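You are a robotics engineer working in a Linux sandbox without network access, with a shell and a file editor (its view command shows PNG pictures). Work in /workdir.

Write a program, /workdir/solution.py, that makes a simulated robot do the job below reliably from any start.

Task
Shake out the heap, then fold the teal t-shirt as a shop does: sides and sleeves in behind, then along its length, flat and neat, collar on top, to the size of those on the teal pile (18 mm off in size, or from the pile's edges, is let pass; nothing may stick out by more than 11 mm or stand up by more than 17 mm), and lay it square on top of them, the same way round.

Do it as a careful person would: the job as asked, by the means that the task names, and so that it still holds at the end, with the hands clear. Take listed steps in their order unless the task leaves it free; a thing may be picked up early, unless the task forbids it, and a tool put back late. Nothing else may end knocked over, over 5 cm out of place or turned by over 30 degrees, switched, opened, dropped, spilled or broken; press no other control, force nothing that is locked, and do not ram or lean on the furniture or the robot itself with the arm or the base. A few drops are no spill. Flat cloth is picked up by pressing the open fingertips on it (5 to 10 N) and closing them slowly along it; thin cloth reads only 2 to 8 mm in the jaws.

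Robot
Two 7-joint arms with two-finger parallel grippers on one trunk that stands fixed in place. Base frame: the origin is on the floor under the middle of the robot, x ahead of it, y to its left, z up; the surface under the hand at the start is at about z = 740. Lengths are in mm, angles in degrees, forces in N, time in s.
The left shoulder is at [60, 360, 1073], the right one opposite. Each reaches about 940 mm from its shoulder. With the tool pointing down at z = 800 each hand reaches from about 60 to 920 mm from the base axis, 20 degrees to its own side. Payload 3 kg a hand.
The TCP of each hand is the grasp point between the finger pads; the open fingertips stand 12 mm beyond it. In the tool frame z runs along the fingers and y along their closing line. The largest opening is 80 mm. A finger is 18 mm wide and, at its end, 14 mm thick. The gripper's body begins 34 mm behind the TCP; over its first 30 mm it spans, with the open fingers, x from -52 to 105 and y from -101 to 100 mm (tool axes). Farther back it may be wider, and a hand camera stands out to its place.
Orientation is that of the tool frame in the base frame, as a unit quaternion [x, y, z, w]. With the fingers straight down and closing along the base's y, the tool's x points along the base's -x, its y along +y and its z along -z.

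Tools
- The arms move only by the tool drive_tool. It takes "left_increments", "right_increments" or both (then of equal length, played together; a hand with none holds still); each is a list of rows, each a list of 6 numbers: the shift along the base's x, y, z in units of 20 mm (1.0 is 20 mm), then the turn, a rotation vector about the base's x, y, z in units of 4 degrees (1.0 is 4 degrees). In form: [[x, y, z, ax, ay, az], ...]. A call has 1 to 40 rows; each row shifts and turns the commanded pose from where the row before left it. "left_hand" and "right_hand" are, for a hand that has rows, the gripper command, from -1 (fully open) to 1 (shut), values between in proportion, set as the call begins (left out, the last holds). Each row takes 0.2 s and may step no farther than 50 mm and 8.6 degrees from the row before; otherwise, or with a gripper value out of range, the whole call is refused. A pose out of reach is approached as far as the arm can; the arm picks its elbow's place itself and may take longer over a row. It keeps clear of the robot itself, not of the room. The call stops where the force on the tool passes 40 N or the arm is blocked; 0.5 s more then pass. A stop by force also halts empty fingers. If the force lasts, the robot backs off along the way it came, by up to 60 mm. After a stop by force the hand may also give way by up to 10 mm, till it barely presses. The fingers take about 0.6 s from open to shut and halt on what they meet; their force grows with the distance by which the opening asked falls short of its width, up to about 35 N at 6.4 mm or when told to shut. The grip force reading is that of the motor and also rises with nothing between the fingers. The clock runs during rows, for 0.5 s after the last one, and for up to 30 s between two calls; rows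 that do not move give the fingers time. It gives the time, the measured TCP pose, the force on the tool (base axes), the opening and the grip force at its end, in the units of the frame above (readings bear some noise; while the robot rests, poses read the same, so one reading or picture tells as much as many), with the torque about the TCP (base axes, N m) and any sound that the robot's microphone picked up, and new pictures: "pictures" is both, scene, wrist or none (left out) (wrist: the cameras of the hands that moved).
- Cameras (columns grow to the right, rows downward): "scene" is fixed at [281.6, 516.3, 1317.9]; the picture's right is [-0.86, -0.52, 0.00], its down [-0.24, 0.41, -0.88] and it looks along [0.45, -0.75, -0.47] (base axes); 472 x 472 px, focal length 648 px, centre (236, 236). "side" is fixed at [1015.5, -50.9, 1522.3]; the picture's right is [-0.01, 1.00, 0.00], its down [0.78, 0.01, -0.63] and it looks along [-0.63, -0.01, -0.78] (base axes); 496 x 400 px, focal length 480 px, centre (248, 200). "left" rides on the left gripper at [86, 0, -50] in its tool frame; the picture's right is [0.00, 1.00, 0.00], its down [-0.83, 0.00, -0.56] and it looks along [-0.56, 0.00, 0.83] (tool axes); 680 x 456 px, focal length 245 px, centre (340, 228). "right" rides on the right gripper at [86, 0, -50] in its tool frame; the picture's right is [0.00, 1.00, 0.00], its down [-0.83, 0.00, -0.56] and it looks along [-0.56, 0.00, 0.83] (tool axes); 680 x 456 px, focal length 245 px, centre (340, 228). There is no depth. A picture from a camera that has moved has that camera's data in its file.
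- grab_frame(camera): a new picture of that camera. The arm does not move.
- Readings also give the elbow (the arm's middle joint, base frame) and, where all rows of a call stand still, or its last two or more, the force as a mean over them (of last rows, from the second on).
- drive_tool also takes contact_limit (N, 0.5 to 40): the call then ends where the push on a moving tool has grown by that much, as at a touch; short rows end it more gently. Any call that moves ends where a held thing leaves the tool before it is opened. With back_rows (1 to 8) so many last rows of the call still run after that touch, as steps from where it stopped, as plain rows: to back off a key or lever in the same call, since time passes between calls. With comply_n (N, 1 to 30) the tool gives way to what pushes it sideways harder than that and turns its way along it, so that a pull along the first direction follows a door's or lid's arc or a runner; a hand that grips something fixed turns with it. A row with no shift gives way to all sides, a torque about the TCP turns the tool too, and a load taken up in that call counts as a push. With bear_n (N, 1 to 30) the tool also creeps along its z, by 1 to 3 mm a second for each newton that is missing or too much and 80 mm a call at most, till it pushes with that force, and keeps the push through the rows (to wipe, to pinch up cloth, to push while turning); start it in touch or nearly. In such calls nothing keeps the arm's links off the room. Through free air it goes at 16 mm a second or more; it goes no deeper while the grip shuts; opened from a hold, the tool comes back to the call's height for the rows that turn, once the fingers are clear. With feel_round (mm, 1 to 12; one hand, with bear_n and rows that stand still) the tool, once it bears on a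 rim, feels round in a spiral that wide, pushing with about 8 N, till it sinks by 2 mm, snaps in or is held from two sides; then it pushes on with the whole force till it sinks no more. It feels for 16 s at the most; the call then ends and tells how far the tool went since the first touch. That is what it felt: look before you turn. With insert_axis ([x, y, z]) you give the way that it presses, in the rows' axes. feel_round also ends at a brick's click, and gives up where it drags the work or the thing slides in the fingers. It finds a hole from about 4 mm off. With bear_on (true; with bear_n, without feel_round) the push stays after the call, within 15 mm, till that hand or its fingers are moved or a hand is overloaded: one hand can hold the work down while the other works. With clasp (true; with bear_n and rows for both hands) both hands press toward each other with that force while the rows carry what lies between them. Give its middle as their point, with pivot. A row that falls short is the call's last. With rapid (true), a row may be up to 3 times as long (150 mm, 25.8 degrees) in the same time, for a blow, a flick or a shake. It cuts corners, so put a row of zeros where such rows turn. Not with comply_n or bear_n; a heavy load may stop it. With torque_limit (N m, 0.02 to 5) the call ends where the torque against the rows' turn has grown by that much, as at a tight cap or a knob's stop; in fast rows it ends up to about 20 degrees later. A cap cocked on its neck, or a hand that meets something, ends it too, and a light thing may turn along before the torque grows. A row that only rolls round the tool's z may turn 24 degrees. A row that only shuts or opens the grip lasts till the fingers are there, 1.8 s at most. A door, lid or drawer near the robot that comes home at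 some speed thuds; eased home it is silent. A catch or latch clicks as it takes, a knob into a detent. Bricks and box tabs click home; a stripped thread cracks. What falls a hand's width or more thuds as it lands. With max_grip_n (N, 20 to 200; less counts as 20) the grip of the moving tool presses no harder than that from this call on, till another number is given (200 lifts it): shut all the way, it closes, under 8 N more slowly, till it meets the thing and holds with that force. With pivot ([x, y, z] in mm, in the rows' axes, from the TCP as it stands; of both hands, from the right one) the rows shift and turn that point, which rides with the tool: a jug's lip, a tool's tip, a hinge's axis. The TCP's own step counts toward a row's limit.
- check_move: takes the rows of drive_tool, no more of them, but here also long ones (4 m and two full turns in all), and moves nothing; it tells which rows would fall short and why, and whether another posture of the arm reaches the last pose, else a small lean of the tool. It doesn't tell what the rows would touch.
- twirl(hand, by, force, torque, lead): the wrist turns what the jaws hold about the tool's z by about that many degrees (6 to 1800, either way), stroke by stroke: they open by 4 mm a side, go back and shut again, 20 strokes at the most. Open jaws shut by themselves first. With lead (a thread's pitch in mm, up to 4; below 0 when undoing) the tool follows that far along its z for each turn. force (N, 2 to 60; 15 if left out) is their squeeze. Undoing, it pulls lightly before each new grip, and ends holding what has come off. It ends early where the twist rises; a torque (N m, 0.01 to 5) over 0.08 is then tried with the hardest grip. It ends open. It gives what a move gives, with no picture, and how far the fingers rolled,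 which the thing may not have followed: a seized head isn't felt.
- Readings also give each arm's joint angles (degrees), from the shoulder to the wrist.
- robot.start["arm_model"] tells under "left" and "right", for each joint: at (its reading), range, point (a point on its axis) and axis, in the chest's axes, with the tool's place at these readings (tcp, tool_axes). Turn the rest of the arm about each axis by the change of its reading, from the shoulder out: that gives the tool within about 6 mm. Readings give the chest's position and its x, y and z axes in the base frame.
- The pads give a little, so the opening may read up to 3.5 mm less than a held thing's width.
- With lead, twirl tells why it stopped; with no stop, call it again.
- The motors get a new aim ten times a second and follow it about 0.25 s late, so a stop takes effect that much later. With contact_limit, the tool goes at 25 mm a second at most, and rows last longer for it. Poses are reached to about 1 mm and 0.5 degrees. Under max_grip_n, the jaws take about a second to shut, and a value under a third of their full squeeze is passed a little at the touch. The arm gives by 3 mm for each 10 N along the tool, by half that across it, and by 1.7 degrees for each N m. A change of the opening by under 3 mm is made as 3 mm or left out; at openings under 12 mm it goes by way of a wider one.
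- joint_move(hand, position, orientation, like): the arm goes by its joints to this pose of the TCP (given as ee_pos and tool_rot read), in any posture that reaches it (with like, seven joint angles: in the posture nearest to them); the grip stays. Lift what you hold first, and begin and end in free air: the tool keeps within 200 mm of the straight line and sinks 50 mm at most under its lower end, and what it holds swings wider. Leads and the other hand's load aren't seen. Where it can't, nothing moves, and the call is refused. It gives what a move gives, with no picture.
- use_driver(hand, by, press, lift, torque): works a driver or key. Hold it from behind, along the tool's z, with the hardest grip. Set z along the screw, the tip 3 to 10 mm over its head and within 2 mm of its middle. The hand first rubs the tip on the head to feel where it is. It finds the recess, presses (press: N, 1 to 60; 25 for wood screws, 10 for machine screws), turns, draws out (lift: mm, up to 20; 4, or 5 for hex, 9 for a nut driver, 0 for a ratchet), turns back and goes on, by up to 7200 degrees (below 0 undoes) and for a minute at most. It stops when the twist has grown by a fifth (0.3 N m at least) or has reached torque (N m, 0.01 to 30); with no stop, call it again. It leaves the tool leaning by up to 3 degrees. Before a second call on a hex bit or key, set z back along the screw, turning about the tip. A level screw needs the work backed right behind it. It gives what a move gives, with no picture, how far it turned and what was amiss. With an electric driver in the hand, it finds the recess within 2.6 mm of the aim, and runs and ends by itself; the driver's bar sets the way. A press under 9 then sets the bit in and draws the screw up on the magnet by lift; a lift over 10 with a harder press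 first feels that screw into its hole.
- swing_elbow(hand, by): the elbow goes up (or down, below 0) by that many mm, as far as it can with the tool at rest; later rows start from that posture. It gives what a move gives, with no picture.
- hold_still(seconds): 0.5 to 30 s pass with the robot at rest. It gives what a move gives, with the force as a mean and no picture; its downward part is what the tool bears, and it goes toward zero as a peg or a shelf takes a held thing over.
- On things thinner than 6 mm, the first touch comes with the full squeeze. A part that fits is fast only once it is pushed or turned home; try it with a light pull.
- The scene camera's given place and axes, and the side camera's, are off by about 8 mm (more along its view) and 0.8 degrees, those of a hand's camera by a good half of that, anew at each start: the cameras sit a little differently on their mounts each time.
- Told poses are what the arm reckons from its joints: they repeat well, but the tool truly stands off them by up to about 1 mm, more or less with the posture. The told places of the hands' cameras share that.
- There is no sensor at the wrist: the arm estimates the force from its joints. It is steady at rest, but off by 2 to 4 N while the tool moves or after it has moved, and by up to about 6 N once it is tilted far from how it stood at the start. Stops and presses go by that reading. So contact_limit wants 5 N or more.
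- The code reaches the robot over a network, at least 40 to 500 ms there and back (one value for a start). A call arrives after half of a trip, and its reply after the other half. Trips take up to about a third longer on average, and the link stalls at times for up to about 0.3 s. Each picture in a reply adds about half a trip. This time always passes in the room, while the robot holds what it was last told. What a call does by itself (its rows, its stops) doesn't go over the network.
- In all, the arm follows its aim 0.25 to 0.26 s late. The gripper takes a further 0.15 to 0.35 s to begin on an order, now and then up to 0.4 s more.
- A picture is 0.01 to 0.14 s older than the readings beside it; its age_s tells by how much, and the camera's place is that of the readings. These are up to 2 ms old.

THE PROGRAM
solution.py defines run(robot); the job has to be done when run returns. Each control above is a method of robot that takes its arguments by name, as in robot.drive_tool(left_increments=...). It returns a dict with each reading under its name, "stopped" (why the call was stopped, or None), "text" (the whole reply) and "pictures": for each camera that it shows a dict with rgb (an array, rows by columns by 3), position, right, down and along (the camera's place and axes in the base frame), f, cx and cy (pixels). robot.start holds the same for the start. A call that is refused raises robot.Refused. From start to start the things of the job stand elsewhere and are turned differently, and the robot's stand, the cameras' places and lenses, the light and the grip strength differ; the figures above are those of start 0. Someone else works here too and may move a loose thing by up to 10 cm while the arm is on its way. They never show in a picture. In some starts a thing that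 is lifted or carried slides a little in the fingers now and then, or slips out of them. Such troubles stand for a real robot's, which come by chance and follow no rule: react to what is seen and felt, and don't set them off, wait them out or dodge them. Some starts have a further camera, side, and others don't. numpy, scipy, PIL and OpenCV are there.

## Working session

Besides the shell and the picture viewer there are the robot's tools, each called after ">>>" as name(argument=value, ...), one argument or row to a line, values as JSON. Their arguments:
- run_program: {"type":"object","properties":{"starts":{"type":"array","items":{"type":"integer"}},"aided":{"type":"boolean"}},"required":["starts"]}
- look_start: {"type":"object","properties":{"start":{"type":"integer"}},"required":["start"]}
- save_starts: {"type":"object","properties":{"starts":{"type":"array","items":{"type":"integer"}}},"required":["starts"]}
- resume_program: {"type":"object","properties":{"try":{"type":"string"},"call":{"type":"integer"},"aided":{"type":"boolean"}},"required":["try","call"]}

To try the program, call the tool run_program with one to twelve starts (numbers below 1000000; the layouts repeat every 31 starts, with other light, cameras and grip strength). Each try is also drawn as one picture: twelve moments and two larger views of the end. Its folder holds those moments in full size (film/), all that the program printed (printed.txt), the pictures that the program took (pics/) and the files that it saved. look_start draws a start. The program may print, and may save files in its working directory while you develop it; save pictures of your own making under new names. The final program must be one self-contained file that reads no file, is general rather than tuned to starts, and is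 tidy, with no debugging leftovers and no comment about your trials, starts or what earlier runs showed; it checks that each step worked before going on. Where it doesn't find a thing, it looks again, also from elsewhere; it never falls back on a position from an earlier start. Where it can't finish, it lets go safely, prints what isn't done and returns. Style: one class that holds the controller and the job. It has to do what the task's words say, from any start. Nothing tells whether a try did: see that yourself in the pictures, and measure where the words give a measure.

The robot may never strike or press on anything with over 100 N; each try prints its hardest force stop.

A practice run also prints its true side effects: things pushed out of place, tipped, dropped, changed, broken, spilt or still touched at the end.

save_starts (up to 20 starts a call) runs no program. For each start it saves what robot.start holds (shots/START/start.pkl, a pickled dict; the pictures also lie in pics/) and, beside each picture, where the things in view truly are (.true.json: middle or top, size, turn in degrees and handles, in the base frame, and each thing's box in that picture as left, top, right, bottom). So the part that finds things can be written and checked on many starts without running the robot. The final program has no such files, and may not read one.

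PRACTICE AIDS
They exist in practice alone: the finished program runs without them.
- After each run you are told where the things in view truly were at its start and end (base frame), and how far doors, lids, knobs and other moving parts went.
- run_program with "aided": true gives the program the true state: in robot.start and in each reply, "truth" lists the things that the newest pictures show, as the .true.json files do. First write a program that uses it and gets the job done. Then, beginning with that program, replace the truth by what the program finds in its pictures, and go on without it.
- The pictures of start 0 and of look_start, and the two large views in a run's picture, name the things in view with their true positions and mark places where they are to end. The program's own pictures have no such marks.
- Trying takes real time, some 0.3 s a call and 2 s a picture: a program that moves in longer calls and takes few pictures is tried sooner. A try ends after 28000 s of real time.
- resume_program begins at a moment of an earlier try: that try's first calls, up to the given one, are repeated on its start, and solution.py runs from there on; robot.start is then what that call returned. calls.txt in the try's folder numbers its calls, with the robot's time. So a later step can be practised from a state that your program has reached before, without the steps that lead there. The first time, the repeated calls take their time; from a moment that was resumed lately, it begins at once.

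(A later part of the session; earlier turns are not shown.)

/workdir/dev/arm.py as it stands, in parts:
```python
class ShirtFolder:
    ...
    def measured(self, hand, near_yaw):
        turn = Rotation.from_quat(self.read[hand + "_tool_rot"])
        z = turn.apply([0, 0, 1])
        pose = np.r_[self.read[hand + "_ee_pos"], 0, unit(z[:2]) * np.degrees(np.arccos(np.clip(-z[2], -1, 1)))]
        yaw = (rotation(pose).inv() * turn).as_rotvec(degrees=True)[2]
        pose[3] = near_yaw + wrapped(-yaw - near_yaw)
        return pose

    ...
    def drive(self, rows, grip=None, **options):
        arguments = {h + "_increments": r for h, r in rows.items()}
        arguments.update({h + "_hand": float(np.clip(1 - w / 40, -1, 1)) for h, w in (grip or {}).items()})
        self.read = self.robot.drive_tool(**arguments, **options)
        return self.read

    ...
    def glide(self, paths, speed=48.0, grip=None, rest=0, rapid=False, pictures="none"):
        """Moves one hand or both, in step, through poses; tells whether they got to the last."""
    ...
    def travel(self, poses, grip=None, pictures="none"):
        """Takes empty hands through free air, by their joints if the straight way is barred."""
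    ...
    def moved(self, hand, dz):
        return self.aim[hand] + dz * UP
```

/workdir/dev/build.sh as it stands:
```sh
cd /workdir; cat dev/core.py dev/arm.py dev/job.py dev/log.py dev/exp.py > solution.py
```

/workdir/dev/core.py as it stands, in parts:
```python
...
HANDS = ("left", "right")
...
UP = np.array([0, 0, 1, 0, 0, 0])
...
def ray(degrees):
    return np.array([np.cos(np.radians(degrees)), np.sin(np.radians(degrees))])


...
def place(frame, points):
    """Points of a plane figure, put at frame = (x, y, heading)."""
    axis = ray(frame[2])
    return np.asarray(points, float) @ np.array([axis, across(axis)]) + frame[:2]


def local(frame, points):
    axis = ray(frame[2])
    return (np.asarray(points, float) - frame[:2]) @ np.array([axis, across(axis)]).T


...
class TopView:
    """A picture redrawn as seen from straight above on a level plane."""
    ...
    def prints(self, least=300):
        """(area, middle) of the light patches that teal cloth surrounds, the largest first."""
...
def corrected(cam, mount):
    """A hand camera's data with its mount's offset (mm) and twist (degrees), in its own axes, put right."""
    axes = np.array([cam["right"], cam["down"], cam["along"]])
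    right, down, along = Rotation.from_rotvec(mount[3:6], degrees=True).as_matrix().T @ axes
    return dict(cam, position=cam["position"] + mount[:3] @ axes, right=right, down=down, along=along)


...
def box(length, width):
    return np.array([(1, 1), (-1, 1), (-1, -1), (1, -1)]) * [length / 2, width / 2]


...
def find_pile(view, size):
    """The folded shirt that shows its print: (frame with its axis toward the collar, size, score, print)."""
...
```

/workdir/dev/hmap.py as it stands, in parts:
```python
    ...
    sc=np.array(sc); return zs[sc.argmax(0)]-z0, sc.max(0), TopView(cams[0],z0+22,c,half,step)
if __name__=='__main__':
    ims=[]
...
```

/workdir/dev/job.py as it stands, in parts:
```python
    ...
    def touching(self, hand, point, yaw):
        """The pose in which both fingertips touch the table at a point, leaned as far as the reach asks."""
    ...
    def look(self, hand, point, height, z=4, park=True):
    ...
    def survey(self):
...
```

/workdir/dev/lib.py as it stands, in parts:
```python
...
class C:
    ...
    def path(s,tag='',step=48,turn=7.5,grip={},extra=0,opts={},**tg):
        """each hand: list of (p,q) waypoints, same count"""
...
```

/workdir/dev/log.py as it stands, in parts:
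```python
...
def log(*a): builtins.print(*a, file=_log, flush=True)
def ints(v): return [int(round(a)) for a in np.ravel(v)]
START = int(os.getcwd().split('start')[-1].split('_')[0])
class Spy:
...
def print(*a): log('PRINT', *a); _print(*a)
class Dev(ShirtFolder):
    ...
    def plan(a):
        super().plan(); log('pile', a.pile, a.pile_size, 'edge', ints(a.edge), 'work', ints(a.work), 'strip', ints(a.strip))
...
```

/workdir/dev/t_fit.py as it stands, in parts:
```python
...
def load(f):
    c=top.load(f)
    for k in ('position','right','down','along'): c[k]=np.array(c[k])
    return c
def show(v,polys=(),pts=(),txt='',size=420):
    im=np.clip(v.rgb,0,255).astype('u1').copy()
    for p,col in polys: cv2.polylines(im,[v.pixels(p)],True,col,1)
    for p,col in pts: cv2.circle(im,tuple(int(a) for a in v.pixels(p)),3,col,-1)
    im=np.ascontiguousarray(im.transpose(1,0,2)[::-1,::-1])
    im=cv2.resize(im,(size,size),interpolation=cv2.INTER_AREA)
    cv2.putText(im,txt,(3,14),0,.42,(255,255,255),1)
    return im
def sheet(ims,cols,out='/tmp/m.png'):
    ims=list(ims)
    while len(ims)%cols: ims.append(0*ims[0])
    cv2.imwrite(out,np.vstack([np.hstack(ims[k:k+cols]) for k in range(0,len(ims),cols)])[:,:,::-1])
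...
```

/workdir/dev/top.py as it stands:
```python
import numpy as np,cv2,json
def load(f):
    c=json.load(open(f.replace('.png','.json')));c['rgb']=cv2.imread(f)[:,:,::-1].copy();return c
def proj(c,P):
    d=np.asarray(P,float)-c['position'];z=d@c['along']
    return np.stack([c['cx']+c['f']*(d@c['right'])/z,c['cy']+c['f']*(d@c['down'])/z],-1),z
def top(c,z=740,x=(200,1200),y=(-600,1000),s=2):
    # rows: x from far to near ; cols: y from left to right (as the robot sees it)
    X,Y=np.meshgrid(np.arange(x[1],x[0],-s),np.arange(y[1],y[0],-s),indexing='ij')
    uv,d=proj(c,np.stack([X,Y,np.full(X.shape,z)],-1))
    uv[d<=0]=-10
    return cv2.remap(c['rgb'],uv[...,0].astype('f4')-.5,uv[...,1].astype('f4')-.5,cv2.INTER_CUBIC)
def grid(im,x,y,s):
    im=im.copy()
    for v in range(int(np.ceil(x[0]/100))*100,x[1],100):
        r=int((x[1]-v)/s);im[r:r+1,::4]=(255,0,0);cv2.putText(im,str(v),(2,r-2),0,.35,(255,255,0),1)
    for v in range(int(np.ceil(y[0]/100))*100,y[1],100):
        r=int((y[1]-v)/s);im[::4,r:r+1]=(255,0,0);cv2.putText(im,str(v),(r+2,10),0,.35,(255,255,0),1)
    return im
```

```bash
cd /workdir; cat > dev/chain.py <<'E'
import numpy as np, itertools
def sim(rows, start, wn=10., delay=0.0, damp=1.0, L=240, n=13, mu=0.6):
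    # rows: list of (du,dh) per 0.2 s ; returns tip track
    B=len(rows); dt=1/600
    T=int((rows.shape[1]*0.2+0.9)/dt)
    knots=np.concatenate([start[:,None],start[:,None]+np.cumsum(rows,1)],1)
    x=start.copy(); v=0*x; seg=L/(n-1)
    P=np.repeat(start[:,None],n,1); P[:,:,1]-=seg*np.arange(n); V=0*P
    peak=np.full(B,-1e9); land=np.full(B,np.nan); early=np.zeros(B,bool)
    for k in range(T):
        t=np.floor(k*dt/0.1)*0.1+0.05; i=min(int(t/0.2),rows.shape[1]-1); f=min(t/0.2-i,1)
        aim=knots[:,i]*(1-f)+knots[:,i+1]*f
        v+=dt*(wn*wn*(aim-x)-2*wn*v); x+=dt*v
        V[:,:,1]-=9810*dt; V*=1-damp*dt; Q=P+V*dt
        for it in range(10):
            Q[:,0]=x
            for par in (0,1):
                a=np.arange(par,n-1,2); d=Q[:,a+1]-Q[:,a]; l=np.linalg.norm(d,axis=2,keepdims=True); c=0.5*(l-seg)*d/l
                Q[:,a]+=c; Q[:,a+1]-=c
        Q[:,0]=x
        g=np.where(abs(Q[:,:,0])<125,4,-37); pen=np.maximum(g-Q[:,:,1],0); Q[:,:,1]+=pen
        du=Q[:,:,0]-P[:,:,0]; Q[:,:,0]-=np.clip(du,-mu*pen,mu*pen)
        hit=(pen>0).any(1)&np.isnan(land); land[hit]=Q[hit,-1,0]
        V=(Q-P)/dt; P=Q; peak=np.maximum(peak,P[:,-1,0])
    return P[:,-1,0],peak,land
if __name__=='__main__':
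    uh=-25; C=[]
    for fw in ([140,0,0],[0,140,0],[0,0,140],[0,110,110],[0,140,140],[110,110,0],[140,140,0],[100,100,100]):
        for drop in ([0,0,0,140,45],[0,0,0,95,95],[0,0,45,140,0],[0,0,0,0,140]):
            r=np.zeros((7,2)); r[:3,0]=fw; r[:5,1]=-np.array(drop); r[5,1]=-(190-sum(drop))
            C.append((fw,drop,r,np.array([uh-sum(fw),265.])))
    R=np.array([c[2] for c in C]); S=np.array([c[3] for c in C])
    outs=[sim(R,S.copy(),wn,damp=d) for wn,d in ((10,1),(10,3),(25,1),(25,3))]
    for i,c in enumerate(C): print(c[0],c[1],*[f'| end {o[0][i]:4.0f} pk {o[1][i]:4.0f} ld {o[2][i]:4.0f}' for o in outs])
E
time python3 dev/chain.py
```

```text
[140, 0, 0] [0, 0, 0, 140, 45] | end   26 pk   64 ld   52 | end    9 pk   31 ld   30 | end   49 pk  107 ld   67 | end   33 pk   66 ld   45
[140, 0, 0] [0, 0, 0, 95, 95] | end   20 pk   63 ld   40 | end    5 pk   29 ld   25 | end   19 pk  106 ld   49 | end   26 pk   65 ld   35
[140, 0, 0] [0, 0, 45, 140, 0] | end   65 pk   67 ld   65 | end    6 pk   27 ld   27 | end   95 pk  112 ld  102 | end   67 pk   73 ld   70
[140, 0, 0] [0, 0, 0, 0, 140] | end  -48 pk   60 ld  -31 | end  -29 pk   27 ld  -12 | end  -73 pk  106 ld  -68 | end  -38 pk   65 ld  -25
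[0, 140, 0] [0, 0, 0, 140, 45] | end   44 pk   56 ld   30 | end  -14 pk  -12 ld  -31 | end  118 pk  122 ld  117 | end   57 pk   65 ld   37
[0, 140, 0] [0, 0, 0, 95, 95] | end   71 pk   72 ld   62 | end   10 pk   10 ld   -7 | end  112 pk  117 ld  114 | end   71 pk   72 ld   70
[0, 140, 0] [0, 0, 45, 140, 0] | end  -40 pk  -38 ld  -75 | end  -75 pk  -70 ld  -90 | end  -17 pk  -17 ld  -40 | end  -34 pk  -33 ld  -65
[0, 140, 0] [0, 0, 0, 0, 140] | end   26 pk   64 ld   52 | end    9 pk   31 ld   30 | end   46 pk  107 ld   67 | end   33 pk   66 ld   45
[0, 0, 140] [0, 0, 0, 140, 45] | end    9 pk    9 ld -126 | end   88 pk   88 ld -126 | end  -98 pk  -97 ld -113 | end   55 pk   55 ld -125
[0, 0, 140] [0, 0, 0, 95, 95] | end  -78 pk  -78 ld -111 | end -102 pk -102 ld -122 | end  -63 pk  -62 ld  -91 | end  -86 pk  -86 ld -110
[0, 0, 140] [0, 0, 45, 140, 0] | end   72 pk   72 ld -137 | end   69 pk   69 ld -142 | end   73 pk  163 ld -142 | end   11 pk   11 ld -142
[0, 0, 140] [0, 0, 0, 0, 140] | end   45 pk   56 ld   30 | end  -13 pk  -12 ld  -31 | end  118 pk  122 ld  117 | end   59 pk   65 ld   37
[0, 110, 110] [0, 0, 0, 140, 45] | end  -48 pk  -48 ld  -94 | end  -93 pk  -93 ld -117 | end   -8 pk   -8 ld  -53 | end  -46 pk  -46 ld  -79
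[0, 110, 110] [0, 0, 0, 95, 95] | end  -23 pk  -23 ld  -69 | end  -68 pk  -66 ld  -96 | end   32 pk   41 ld  -19 | end  -47 pk  -42 ld  -64
[0, 110, 110] [0, 0, 45, 140, 0] | end  110 pk  110 ld -126 | end   64 pk   64 ld -132 | end  -34 pk  -34 ld -126 | end  -42 pk  129 ld -127
[0, 110, 110] [0, 0, 0, 0, 140] | end   85 pk   92 ld   86 | end   33 pk   33 ld   25 | end    3 pk  137 ld  126 | end   91 pk   91 ld   87
[0, 140, 140] [0, 0, 0, 140, 45] | end  -38 pk  -37 ld -109 | end  -18 pk  -18 ld -126 | end   27 pk   32 ld  -59 | end  -62 pk  -62 ld  -87
[0, 140, 140] [0, 0, 0, 95, 95] | end   -4 pk   -3 ld  -80 | end  -67 pk  -66 ld -110 | end   81 pk   91 ld  -19 | end  -11 pk  -11 ld  -70
[0, 140, 140] [0, 0, 45, 140, 0] | end  -43 pk  147 ld -130 | end   52 pk   58 ld -135 | end  -91 pk  139 ld -127 | end  -94 pk  136 ld -135
[0, 140, 140] [0, 0, 0, 0, 140] | end  101 pk  112 ld  110 | end   38 pk   48 ld   45 | end   -6 pk  166 ld  140 | end  117 pk  119 ld  119
[110, 110, 0] [0, 0, 0, 140, 45] | end   85 pk   92 ld   86 | end   33 pk   33 ld   25 | end    2 pk  137 ld  126 | end   91 pk   91 ld   87
[110, 110, 0] [0, 0, 0, 95, 95] | end   73 pk   82 ld   80 | end   17 pk   38 ld   38 | end   90 pk  129 ld  109 | end   80 pk   86 ld   85
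[110, 110, 0] [0, 0, 45, 140, 0] | end   38 pk   49 ld   20 | end  -29 pk  -27 ld  -53 | end   56 pk  130 ld  130 | end   16 pk   17 ld  -23
[110, 110, 0] [0, 0, 0, 0, 140] | end    0 pk   73 ld   29 | end   14 pk   38 ld   25 | end    1 pk  115 ld   21 | end   27 pk   73 ld   26
[140, 140, 0] [0, 0, 0, 140, 45] | end  101 pk  111 ld  110 | end   38 pk   48 ld   45 | end   81 pk  166 ld  140 | end  117 pk  119 ld  119
[140, 140, 0] [0, 0, 0, 95, 95] | end   85 pk  107 ld   97 | end   54 pk   61 ld   58 | end   99 pk  158 ld  124 | end   97 pk  111 ld  102
[140, 140, 0] [0, 0, 45, 140, 0] | end  111 pk  116 ld   93 | end  -23 pk  -22 ld  -60 | end   52 pk  157 ld  152 | end   42 pk   42 ld  -19
[140, 140, 0] [0, 0, 0, 0, 140] | end   16 pk   96 ld   39 | end   28 pk   54 ld   36 | end    4 pk  144 ld   33 | end   11 pk   95 ld   38
[100, 100, 100] [0, 0, 0, 140, 45] | end   12 pk   12 ld  -23 | end  -56 pk  -56 ld  -79 | end   60 pk   61 ld   48 | end  -22 pk  -22 ld  -38
[100, 100, 100] [0, 0, 0, 95, 95] | end   23 pk   23 ld    5 | end  -37 pk  -36 ld  -62 | end   62 pk   73 ld   59 | end   -6 pk   -5 ld  -17
[100, 100, 100] [0, 0, 45, 140, 0] | end  -66 pk  -65 ld -106 | end -108 pk -102 ld -126 | end  -29 pk  -29 ld  -60 | end  -80 pk  -79 ld -108
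[100, 100, 100] [0, 0, 0, 0, 140] | end   37 pk   55 ld   53 | end   18 pk   25 ld   25 | end   67 pk   87 ld   77 | end   63 pk   64 ld   62
real	0m3.260s
user	0m3.347s
sys	0m0.008s
```

```bash
cd /workdir; cp dev/exp.py dev/exp_032.py; cat > dev/exp.py <<'E'
def piles(a, note):
    a.look('right', place(a.pile, (0, 0)), 430, z=30)
    log(note, [(ints(x['centre']), x['yaw']) for x in a.robot.truth if x['name'].startswith('folded')])
    f = find_pile(a.view, (225, 200)); log('    seen', f and (f[0].round(1), f[1].round(0), round(f[2], 2)))
    if f: a.pile = f[0]
def run(robot):
    a = Dev(Spy(robot)); a.survey(); a.plan(); z = a.table_z
    piles(a, 'start')
    force = {13: 5, 14: 8, 44: 12, 45: 18}[START]
    for d in (120,):
        pose = a.touching('right', place(a.pile, (0, 0)), a.pile[2] + 180) + 41 * UP
        a.travel({'right': pose + 60 * UP}, {'right': 80}); a.glide({'right': pose + 3 * UP}, 15)
        step = np.r_[-ray(a.pile[2]) * d / 10 / 20, 0, 0, 0, 0].tolist()
        a.drive({'right': [[0] * 6] * 3 + [step] * 10 + [[0] * 6]}, bear_n=force)
        a.aim['right'] = a.measured('right', a.aim['right'][3]); a.glide({'right': a.moved('right', 60)}, 30)
        piles(a, f'pulled {d} with {force}')
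        way = ray(a.pile[2])
        p0 = np.r_[place(a.pile, (-150, 0)), z + 20, a.pile[2] + 180, 25 * way]
        a.travel({'right': p0 + 90 * UP}, {'right': 80}); a.glide({'right': [p0, p0 + np.r_[way * (d + 18), 0, 0, 0, 0]]}, (25, 12), pictures='wrist')
        a.glide({'right': [a.aim['right'] - np.r_[way * 25, 0, 0, 0, 0], a.aim['right'] - np.r_[way * 40, -90, 0, 0, 0]]}, 25)
        piles(a, 'pushed')
E
sh dev/build.sh
```

```text
(no output)
```

>>> run_program(
  starts=[13,14,44,45],
  aided=true,
)

```text
start 13: the program ran to its end; ended at 33 s after 14 calls; force stops 0; side effects: class pile was pushed out of place; picture: runs/033_start13/film.png
truly, at the start (base frame, mm): teal t-shirt middle [684.0, -28.0, 770.0], its own corners (two of the hem, then the upper outer ends) [[621.0, 22.0, 742.0], [662.0, -50.0, 745.0], [638.0, -102.0, 741.0], [669.0, 75.0, 741.0]], the middle of its top edge [764.0, -91.0, 749.0], 18% lying open; folded teal t-shirt middle [773.0, -313.0, 771.0], turned -98.0 degrees
truly, at the end (base frame, mm): teal t-shirt middle [684.0, -28.0, 770.0], its own corners (two of the hem, then the upper outer ends) [[621.0, 22.0, 742.0], [662.0, -50.0, 745.0], [638.0, -102.0, 741.0], [669.0, 75.0, 741.0]], the middle of its top edge [764.0, -91.0, 749.0], 18% lying open; folded teal t-shirt middle [867.0, -326.0, 771.0], turned -96.0 degrees; folded teal t-shirt middle [876.0, -331.0, 750.0], turned -100.0 degrees

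start 14: the program ran to its end; ended at 24 s after 14 calls; force stops 2, the hardest at 40 N; side effects: none; picture: runs/033_start14/film.png
truly, at the start (base frame, mm): teal t-shirt middle [678.0, -37.0, 770.0], its own corners (two of the hem, then the upper outer ends) [[605.0, -5.0, 742.0], [663.0, -64.0, 745.0], [653.0, -120.0, 741.0], [638.0, 60.0, 741.0]], the middle of its top edge [772.0, -77.0, 749.0], 18% lying open; folded teal t-shirt middle [720.0, -341.0, 771.0], turned -89.0 degrees; folded teal t-shirt middle [728.0, -337.0, 750.0], turned -92.0 degrees
truly, at the end (base frame, mm): teal t-shirt middle [678.0, -37.0, 770.0], its own corners (two of the hem, then the upper outer ends) [[605.0, -5.0, 742.0], [663.0, -64.0, 745.0], [653.0, -120.0, 741.0], [638.0, 60.0, 741.0]], the middle of its top edge [772.0, -77.0, 749.0], 18% lying open; folded teal t-shirt middle [718.0, -341.0, 771.0], turned -90.0 degrees; folded teal t-shirt middle [727.0, -338.0, 750.0], turned -92.0 degrees

start 44: the program ran to its end; ended at 26 s after 14 calls; force stops 1, the hardest at 40 N; side effects: none; picture: runs/033_start44/film.png
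truly, at the start (base frame, mm): teal t-shirt middle [684.0, -28.0, 770.0], its own corners (two of the hem, then the upper outer ends) [[621.0, 22.0, 742.0], [662.0, -50.0, 745.0], [638.0, -102.0, 741.0], [669.0, 75.0, 741.0]], the middle of its top edge [764.0, -91.0, 749.0], 18% lying open; folded teal t-shirt middle [773.0, -313.0, 771.0], turned -98.0 degrees; folded teal t-shirt middle [782.0, -318.0, 750.0], turned -100.0 degrees
truly, at the end (base frame, mm): teal t-shirt middle [684.0, -28.0, 770.0], its own corners (two of the hem, then the upper outer ends) [[621.0, 22.0, 742.0], [662.0, -50.0, 745.0], [638.0, -102.0, 741.0], [669.0, 75.0, 741.0]], the middle of its top edge [764.0, -91.0, 749.0], 18% lying open; folded teal t-shirt middle [722.0, -305.0, 771.0], turned -98.0 degrees; folded teal t-shirt middle [754.0, -313.0, 750.0], turned -101.0 degrees

start 45: the program ran to its end; ended at 27 s after 14 calls; force stops 1, the hardest at 40 N; side effects: class pile was pushed out of place; picture: runs/033_start45/film.png
truly, at the start (base frame, mm): teal t-shirt middle [678.0, -37.0, 770.0], its own corners (two of the hem, then the upper outer ends) [[605.0, -5.0, 742.0], [663.0, -64.0, 745.0], [653.0, -120.0, 741.0], [638.0, 60.0, 741.0]], the middle of its top edge [772.0, -77.0, 749.0], 18% lying open; folded teal t-shirt middle [720.0, -341.0, 771.0], turned -89.0 degrees; folded teal t-shirt middle [728.0, -337.0, 750.0], turned -92.0 degrees
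truly, at the end (base frame, mm): teal t-shirt middle [678.0, -37.0, 770.0], its own corners (two of the hem, then the upper outer ends) [[605.0, -5.0, 742.0], [663.0, -64.0, 745.0], [653.0, -120.0, 741.0], [638.0, 60.0, 741.0]], the middle of its top edge [772.0, -77.0, 749.0], 18% lying open; folded teal t-shirt middle [635.0, -340.0, 771.0], turned -89.0 degrees; folded teal t-shirt middle [648.0, -336.0, 750.0], turned -92.0 degrees
```

```bash
cd /workdir; for s in 13 14 44 45; do echo == $s; grep -v '^      [CT]\|survey\|look' runs/033_start$s/log.txt; done
```

```text
== 13
pile [ 770.55525561 -314.19472589   -9.44072613] [221.71413094 201.39252957] edge [500, 0, 0] work [675, 348, -90] strip [614, 348, -90]
start [([773, -313, 771], -98.0), ([782, -318, 750], -100.0)]
    seen (array([ 770.9, -315. ,   -9.5]), array([223., 200.]), 1.0)
#6 _run_module_as_main r4 t=14.0 (2.2/1) r:[771, -315, 853] F[-2, -2, 3] w80.0
#7 _run_module_as_main r4 t=15.6 (1.6/1) r:[771, -316, 797] F[-2, -3, 0] w80.0
#8 _run_module_as_main r14 t=19.3 (3.7/5) r:[653, -295, 790] F[2, -3, 3] w80.0
#9 _run_module_as_main r2 t=20.5 (1.2/2) r:[652, -296, 849] F[-1, -1, 0] w80.0
pulled 120 with 5 [([756, -310, 771], -98.0), ([769, -315, 750], -100.0)]
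    seen (array([ 755.2, -311.6,   -9.8]), array([226., 199.]), 1.0)
#11 _run_module_as_main r4 t=24.3 (2.0/1) r:[608, -286, 849] F[-1, -2, 1] w80.0
#12 _run_module_as_main r16 t=28.3 (4.0/4) r:[743, -310, 759] F[-2, -1, 0] w80.0
#13 _run_module_as_main r5 t=30.3 (2.0/1) r:[703, -304, 848] F[-2, -1, 1] w80.0
pushed [([867, -326, 771], -96.0), ([876, -331, 750], -100.0)]
    seen (array([ 865.1, -327.3,  352.3]), array([222., 199.]), 0.99)
== 14
pile [ 718.70198944 -340.64874482  359.05925553] [220.68464953 201.87072664] edge [450, 0, 0] work [675, 348, -90] strip [562, 348, -90]
start [([720, -341, 771], -89.0), ([728, -337, 750], -92.0)]
    seen (array([ 718.9, -342.4,  358.9]), array([222., 199.]), 0.99)
#6 _run_module_as_main r4 t=11.5 (1.7/1) r:[719, -343, 853] F[1, 0, 2] w79.9
#7 _run_module_as_main r4 t=12.9 (1.4/1) r:[719, -343, 796] F[-1, 0, 0] w79.9
#8 _run_module_as_main r14 t=14.7 (1.8/2) r:[701, -342, 792] F[0, -1, 2] w79.9
     ! stopped in row 7 (right hand): the force on the tool passed its limit at 40 N (the readings are from after the stop); the commanded pose is now the measured one
#9 _run_module_as_main r2 t=15.7 (1.0/1) r:[701, -342, 852] F[-1, 0, 0] w79.9
pulled 120 with 8 [([718, -341, 771], -90.0), ([727, -338, 750], -92.0)]
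    seen (array([ 717.7, -342.6,  358.9]), array([222., 199.]), 1.0)
#11 _run_module_as_main r4 t=18.8 (1.6/1) r:[568, -340, 850] F[0, 0, 1] w79.9
#12 _run_module_as_main r16 t=20.4 (1.6/2) r:[569, -340, 763] F[-1, 0, 1] w79.9
     ! stopped in row 6 (right hand): the force on the tool passed its limit at 40 N (the readings are from after the stop); the commanded pose is now the measured one
#13 _run_module_as_main r5 t=22.1 (1.7/1) r:[529, -339, 853] F[1, 0, 2] w79.9
pushed [([718, -341, 771], -90.0), ([727, -338, 750], -92.0)]
    seen (array([ 717.6, -342.6,   -1. ]), array([222., 199.]), 1.0)
== 44
pile [ 771.58767634 -313.15257522   -9.33509151] [221.84630159 200.87593211] edge [500, 0, 0] work [675, 348, -90] strip [614, 348, -90]
start [([773, -313, 771], -98.0), ([782, -318, 750], -100.0)]
    seen (array([ 771.9, -313.5,   -9.3]), array([223., 200.]), 1.0)
#6 _run_module_as_main r4 t=11.6 (1.9/1) r:[772, -313, 854] F[0, 0, 0] w79.9
#7 _run_module_as_main r4 t=13.0 (1.4/1) r:[772, -314, 797] F[1, -1, 2] w79.9
#8 _run_module_as_main r14 t=16.4 (3.4/5) r:[657, -296, 788] F[7, -2, 11] w79.9
#9 _run_module_as_main r2 t=17.5 (1.1/1) r:[653, -294, 841] F[1, -1, 0] w79.9
pulled 120 with 12 [([722, -305, 771], -98.0), ([754, -313, 750], -101.0)]
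    seen (array([ 731.4, -306.7,   -9.8]), array([244., 200.]), 0.98)
#11 _run_module_as_main r4 t=20.7 (1.6/1) r:[580, -279, 844] F[0, -1, 1] w79.9
#12 _run_module_as_main r16 t=22.6 (1.9/2) r:[590, -280, 755] F[0, 0, 0] w79.9
     ! stopped in row 7 (right hand): the force on the tool passed its limit at 40 N (the readings are from after the stop); the commanded pose is now the measured one
#13 _run_module_as_main r5 t=24.3 (1.7/1) r:[550, -275, 845] F[0, -1, -1] w79.9
pushed [([722, -305, 771], -98.0), ([754, -313, 750], -101.0)]
    seen (array([ 730.3, -306.8,   -9.7]), array([242., 199.]), 0.98)
== 45
pile [ 718.87785704 -341.19331484   -0.77082415] [221.07080195 202.06679647] edge [450, 0, 0] work [675, 348, -90] strip [562, 348, -90]
start [([720, -341, 771], -89.0), ([728, -337, 750], -92.0)]
    seen (array([ 719. , -342.4,   -0.9]), array([222., 198.]), 1.0)
#6 _run_module_as_main r4 t=11.3 (1.7/1) r:[718, -342, 853] F[1, -2, -1] w79.9
#7 _run_module_as_main r4 t=12.7 (1.4/1) r:[719, -342, 797] F[2, 2, -1] w79.9
#8 _run_module_as_main r14 t=16.1 (3.4/5) r:[605, -341, 788] F[12, -2, 20] w79.9
#9 _run_module_as_main r2 t=17.0 (0.9/1) r:[598, -341, 836] F[3, 0, 0] w79.9
pulled 120 with 18 [([635, -340, 771], -89.0), ([648, -336, 750], -92.0)]
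    seen (array([ 636.6, -341.1,   -1.3]), array([227., 199.]), 0.99)
#11 _run_module_as_main r4 t=21.4 (3.0/2) r:[481, -338, 840] F[4, -1, -3] w79.9
#12 _run_module_as_main r16 t=23.0 (1.6/2) r:[482, -337, 755] F[1, -1, -1] w79.9
     ! stopped in row 6 (right hand): the force on the tool passed its limit at 40 N (the readings are from after the stop); the commanded pose is now the measured one
#13 _run_module_as_main r5 t=24.6 (1.6/1) r:[442, -336, 845] F[3, -2, -2] w79.9
pushed [([635, -340, 771], -89.0), ([648, -336, 750], -92.0)]
    seen (array([ 635. , -340.9,   -1.1]), array([224., 199.]), 1.0)
```

```bash
cd /workdir; cp dev/exp.py dev/exp_033.py; ls runs/029_start3/pics | tail -12; cat > dev/t_hover.py <<'E'
import sys,pickle; sys.path.insert(0,'/workdir/dev')
from t_fit import *
ims=[]
for s in (1,3,5,11,16):
    d=f'/workdir/runs/029_start{s}'
    st=pickle.load(open(d+'/state_04two.pkl','rb'))
    L=sorted(glob.glob(d+'/pics/*left.png')); ids=[f.split('/')[-1][:3] for f in L]
    for h in HANDS:
        cam=corrected(load(f'{d}/pics/{ids[-3]}_{h}.png'),st['mount'][h])
        v=TopView(cam,781,st['pile'][:2],260,1.3)
        pr=v.prints(2000)
        ims.append(show(v,[(place(st['pile'],box(*st['pile_size'])),(255,0,0))],[(p,(255,0,255)) for _,p in pr],f'{s} {h} '+' '.join(f'{a:.0f} {local(st["pile"],p).round(0)}' for a,p in pr),380))
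sheet(ims,4)
E
python3 dev/t_hover.py
```

```text
086_left.json
086_left.png
086_right.json
086_right.png
091_left.json
091_left.png
091_right.json
091_right.png
096_left.json
096_left.png
096_right.json
096_right.png
```

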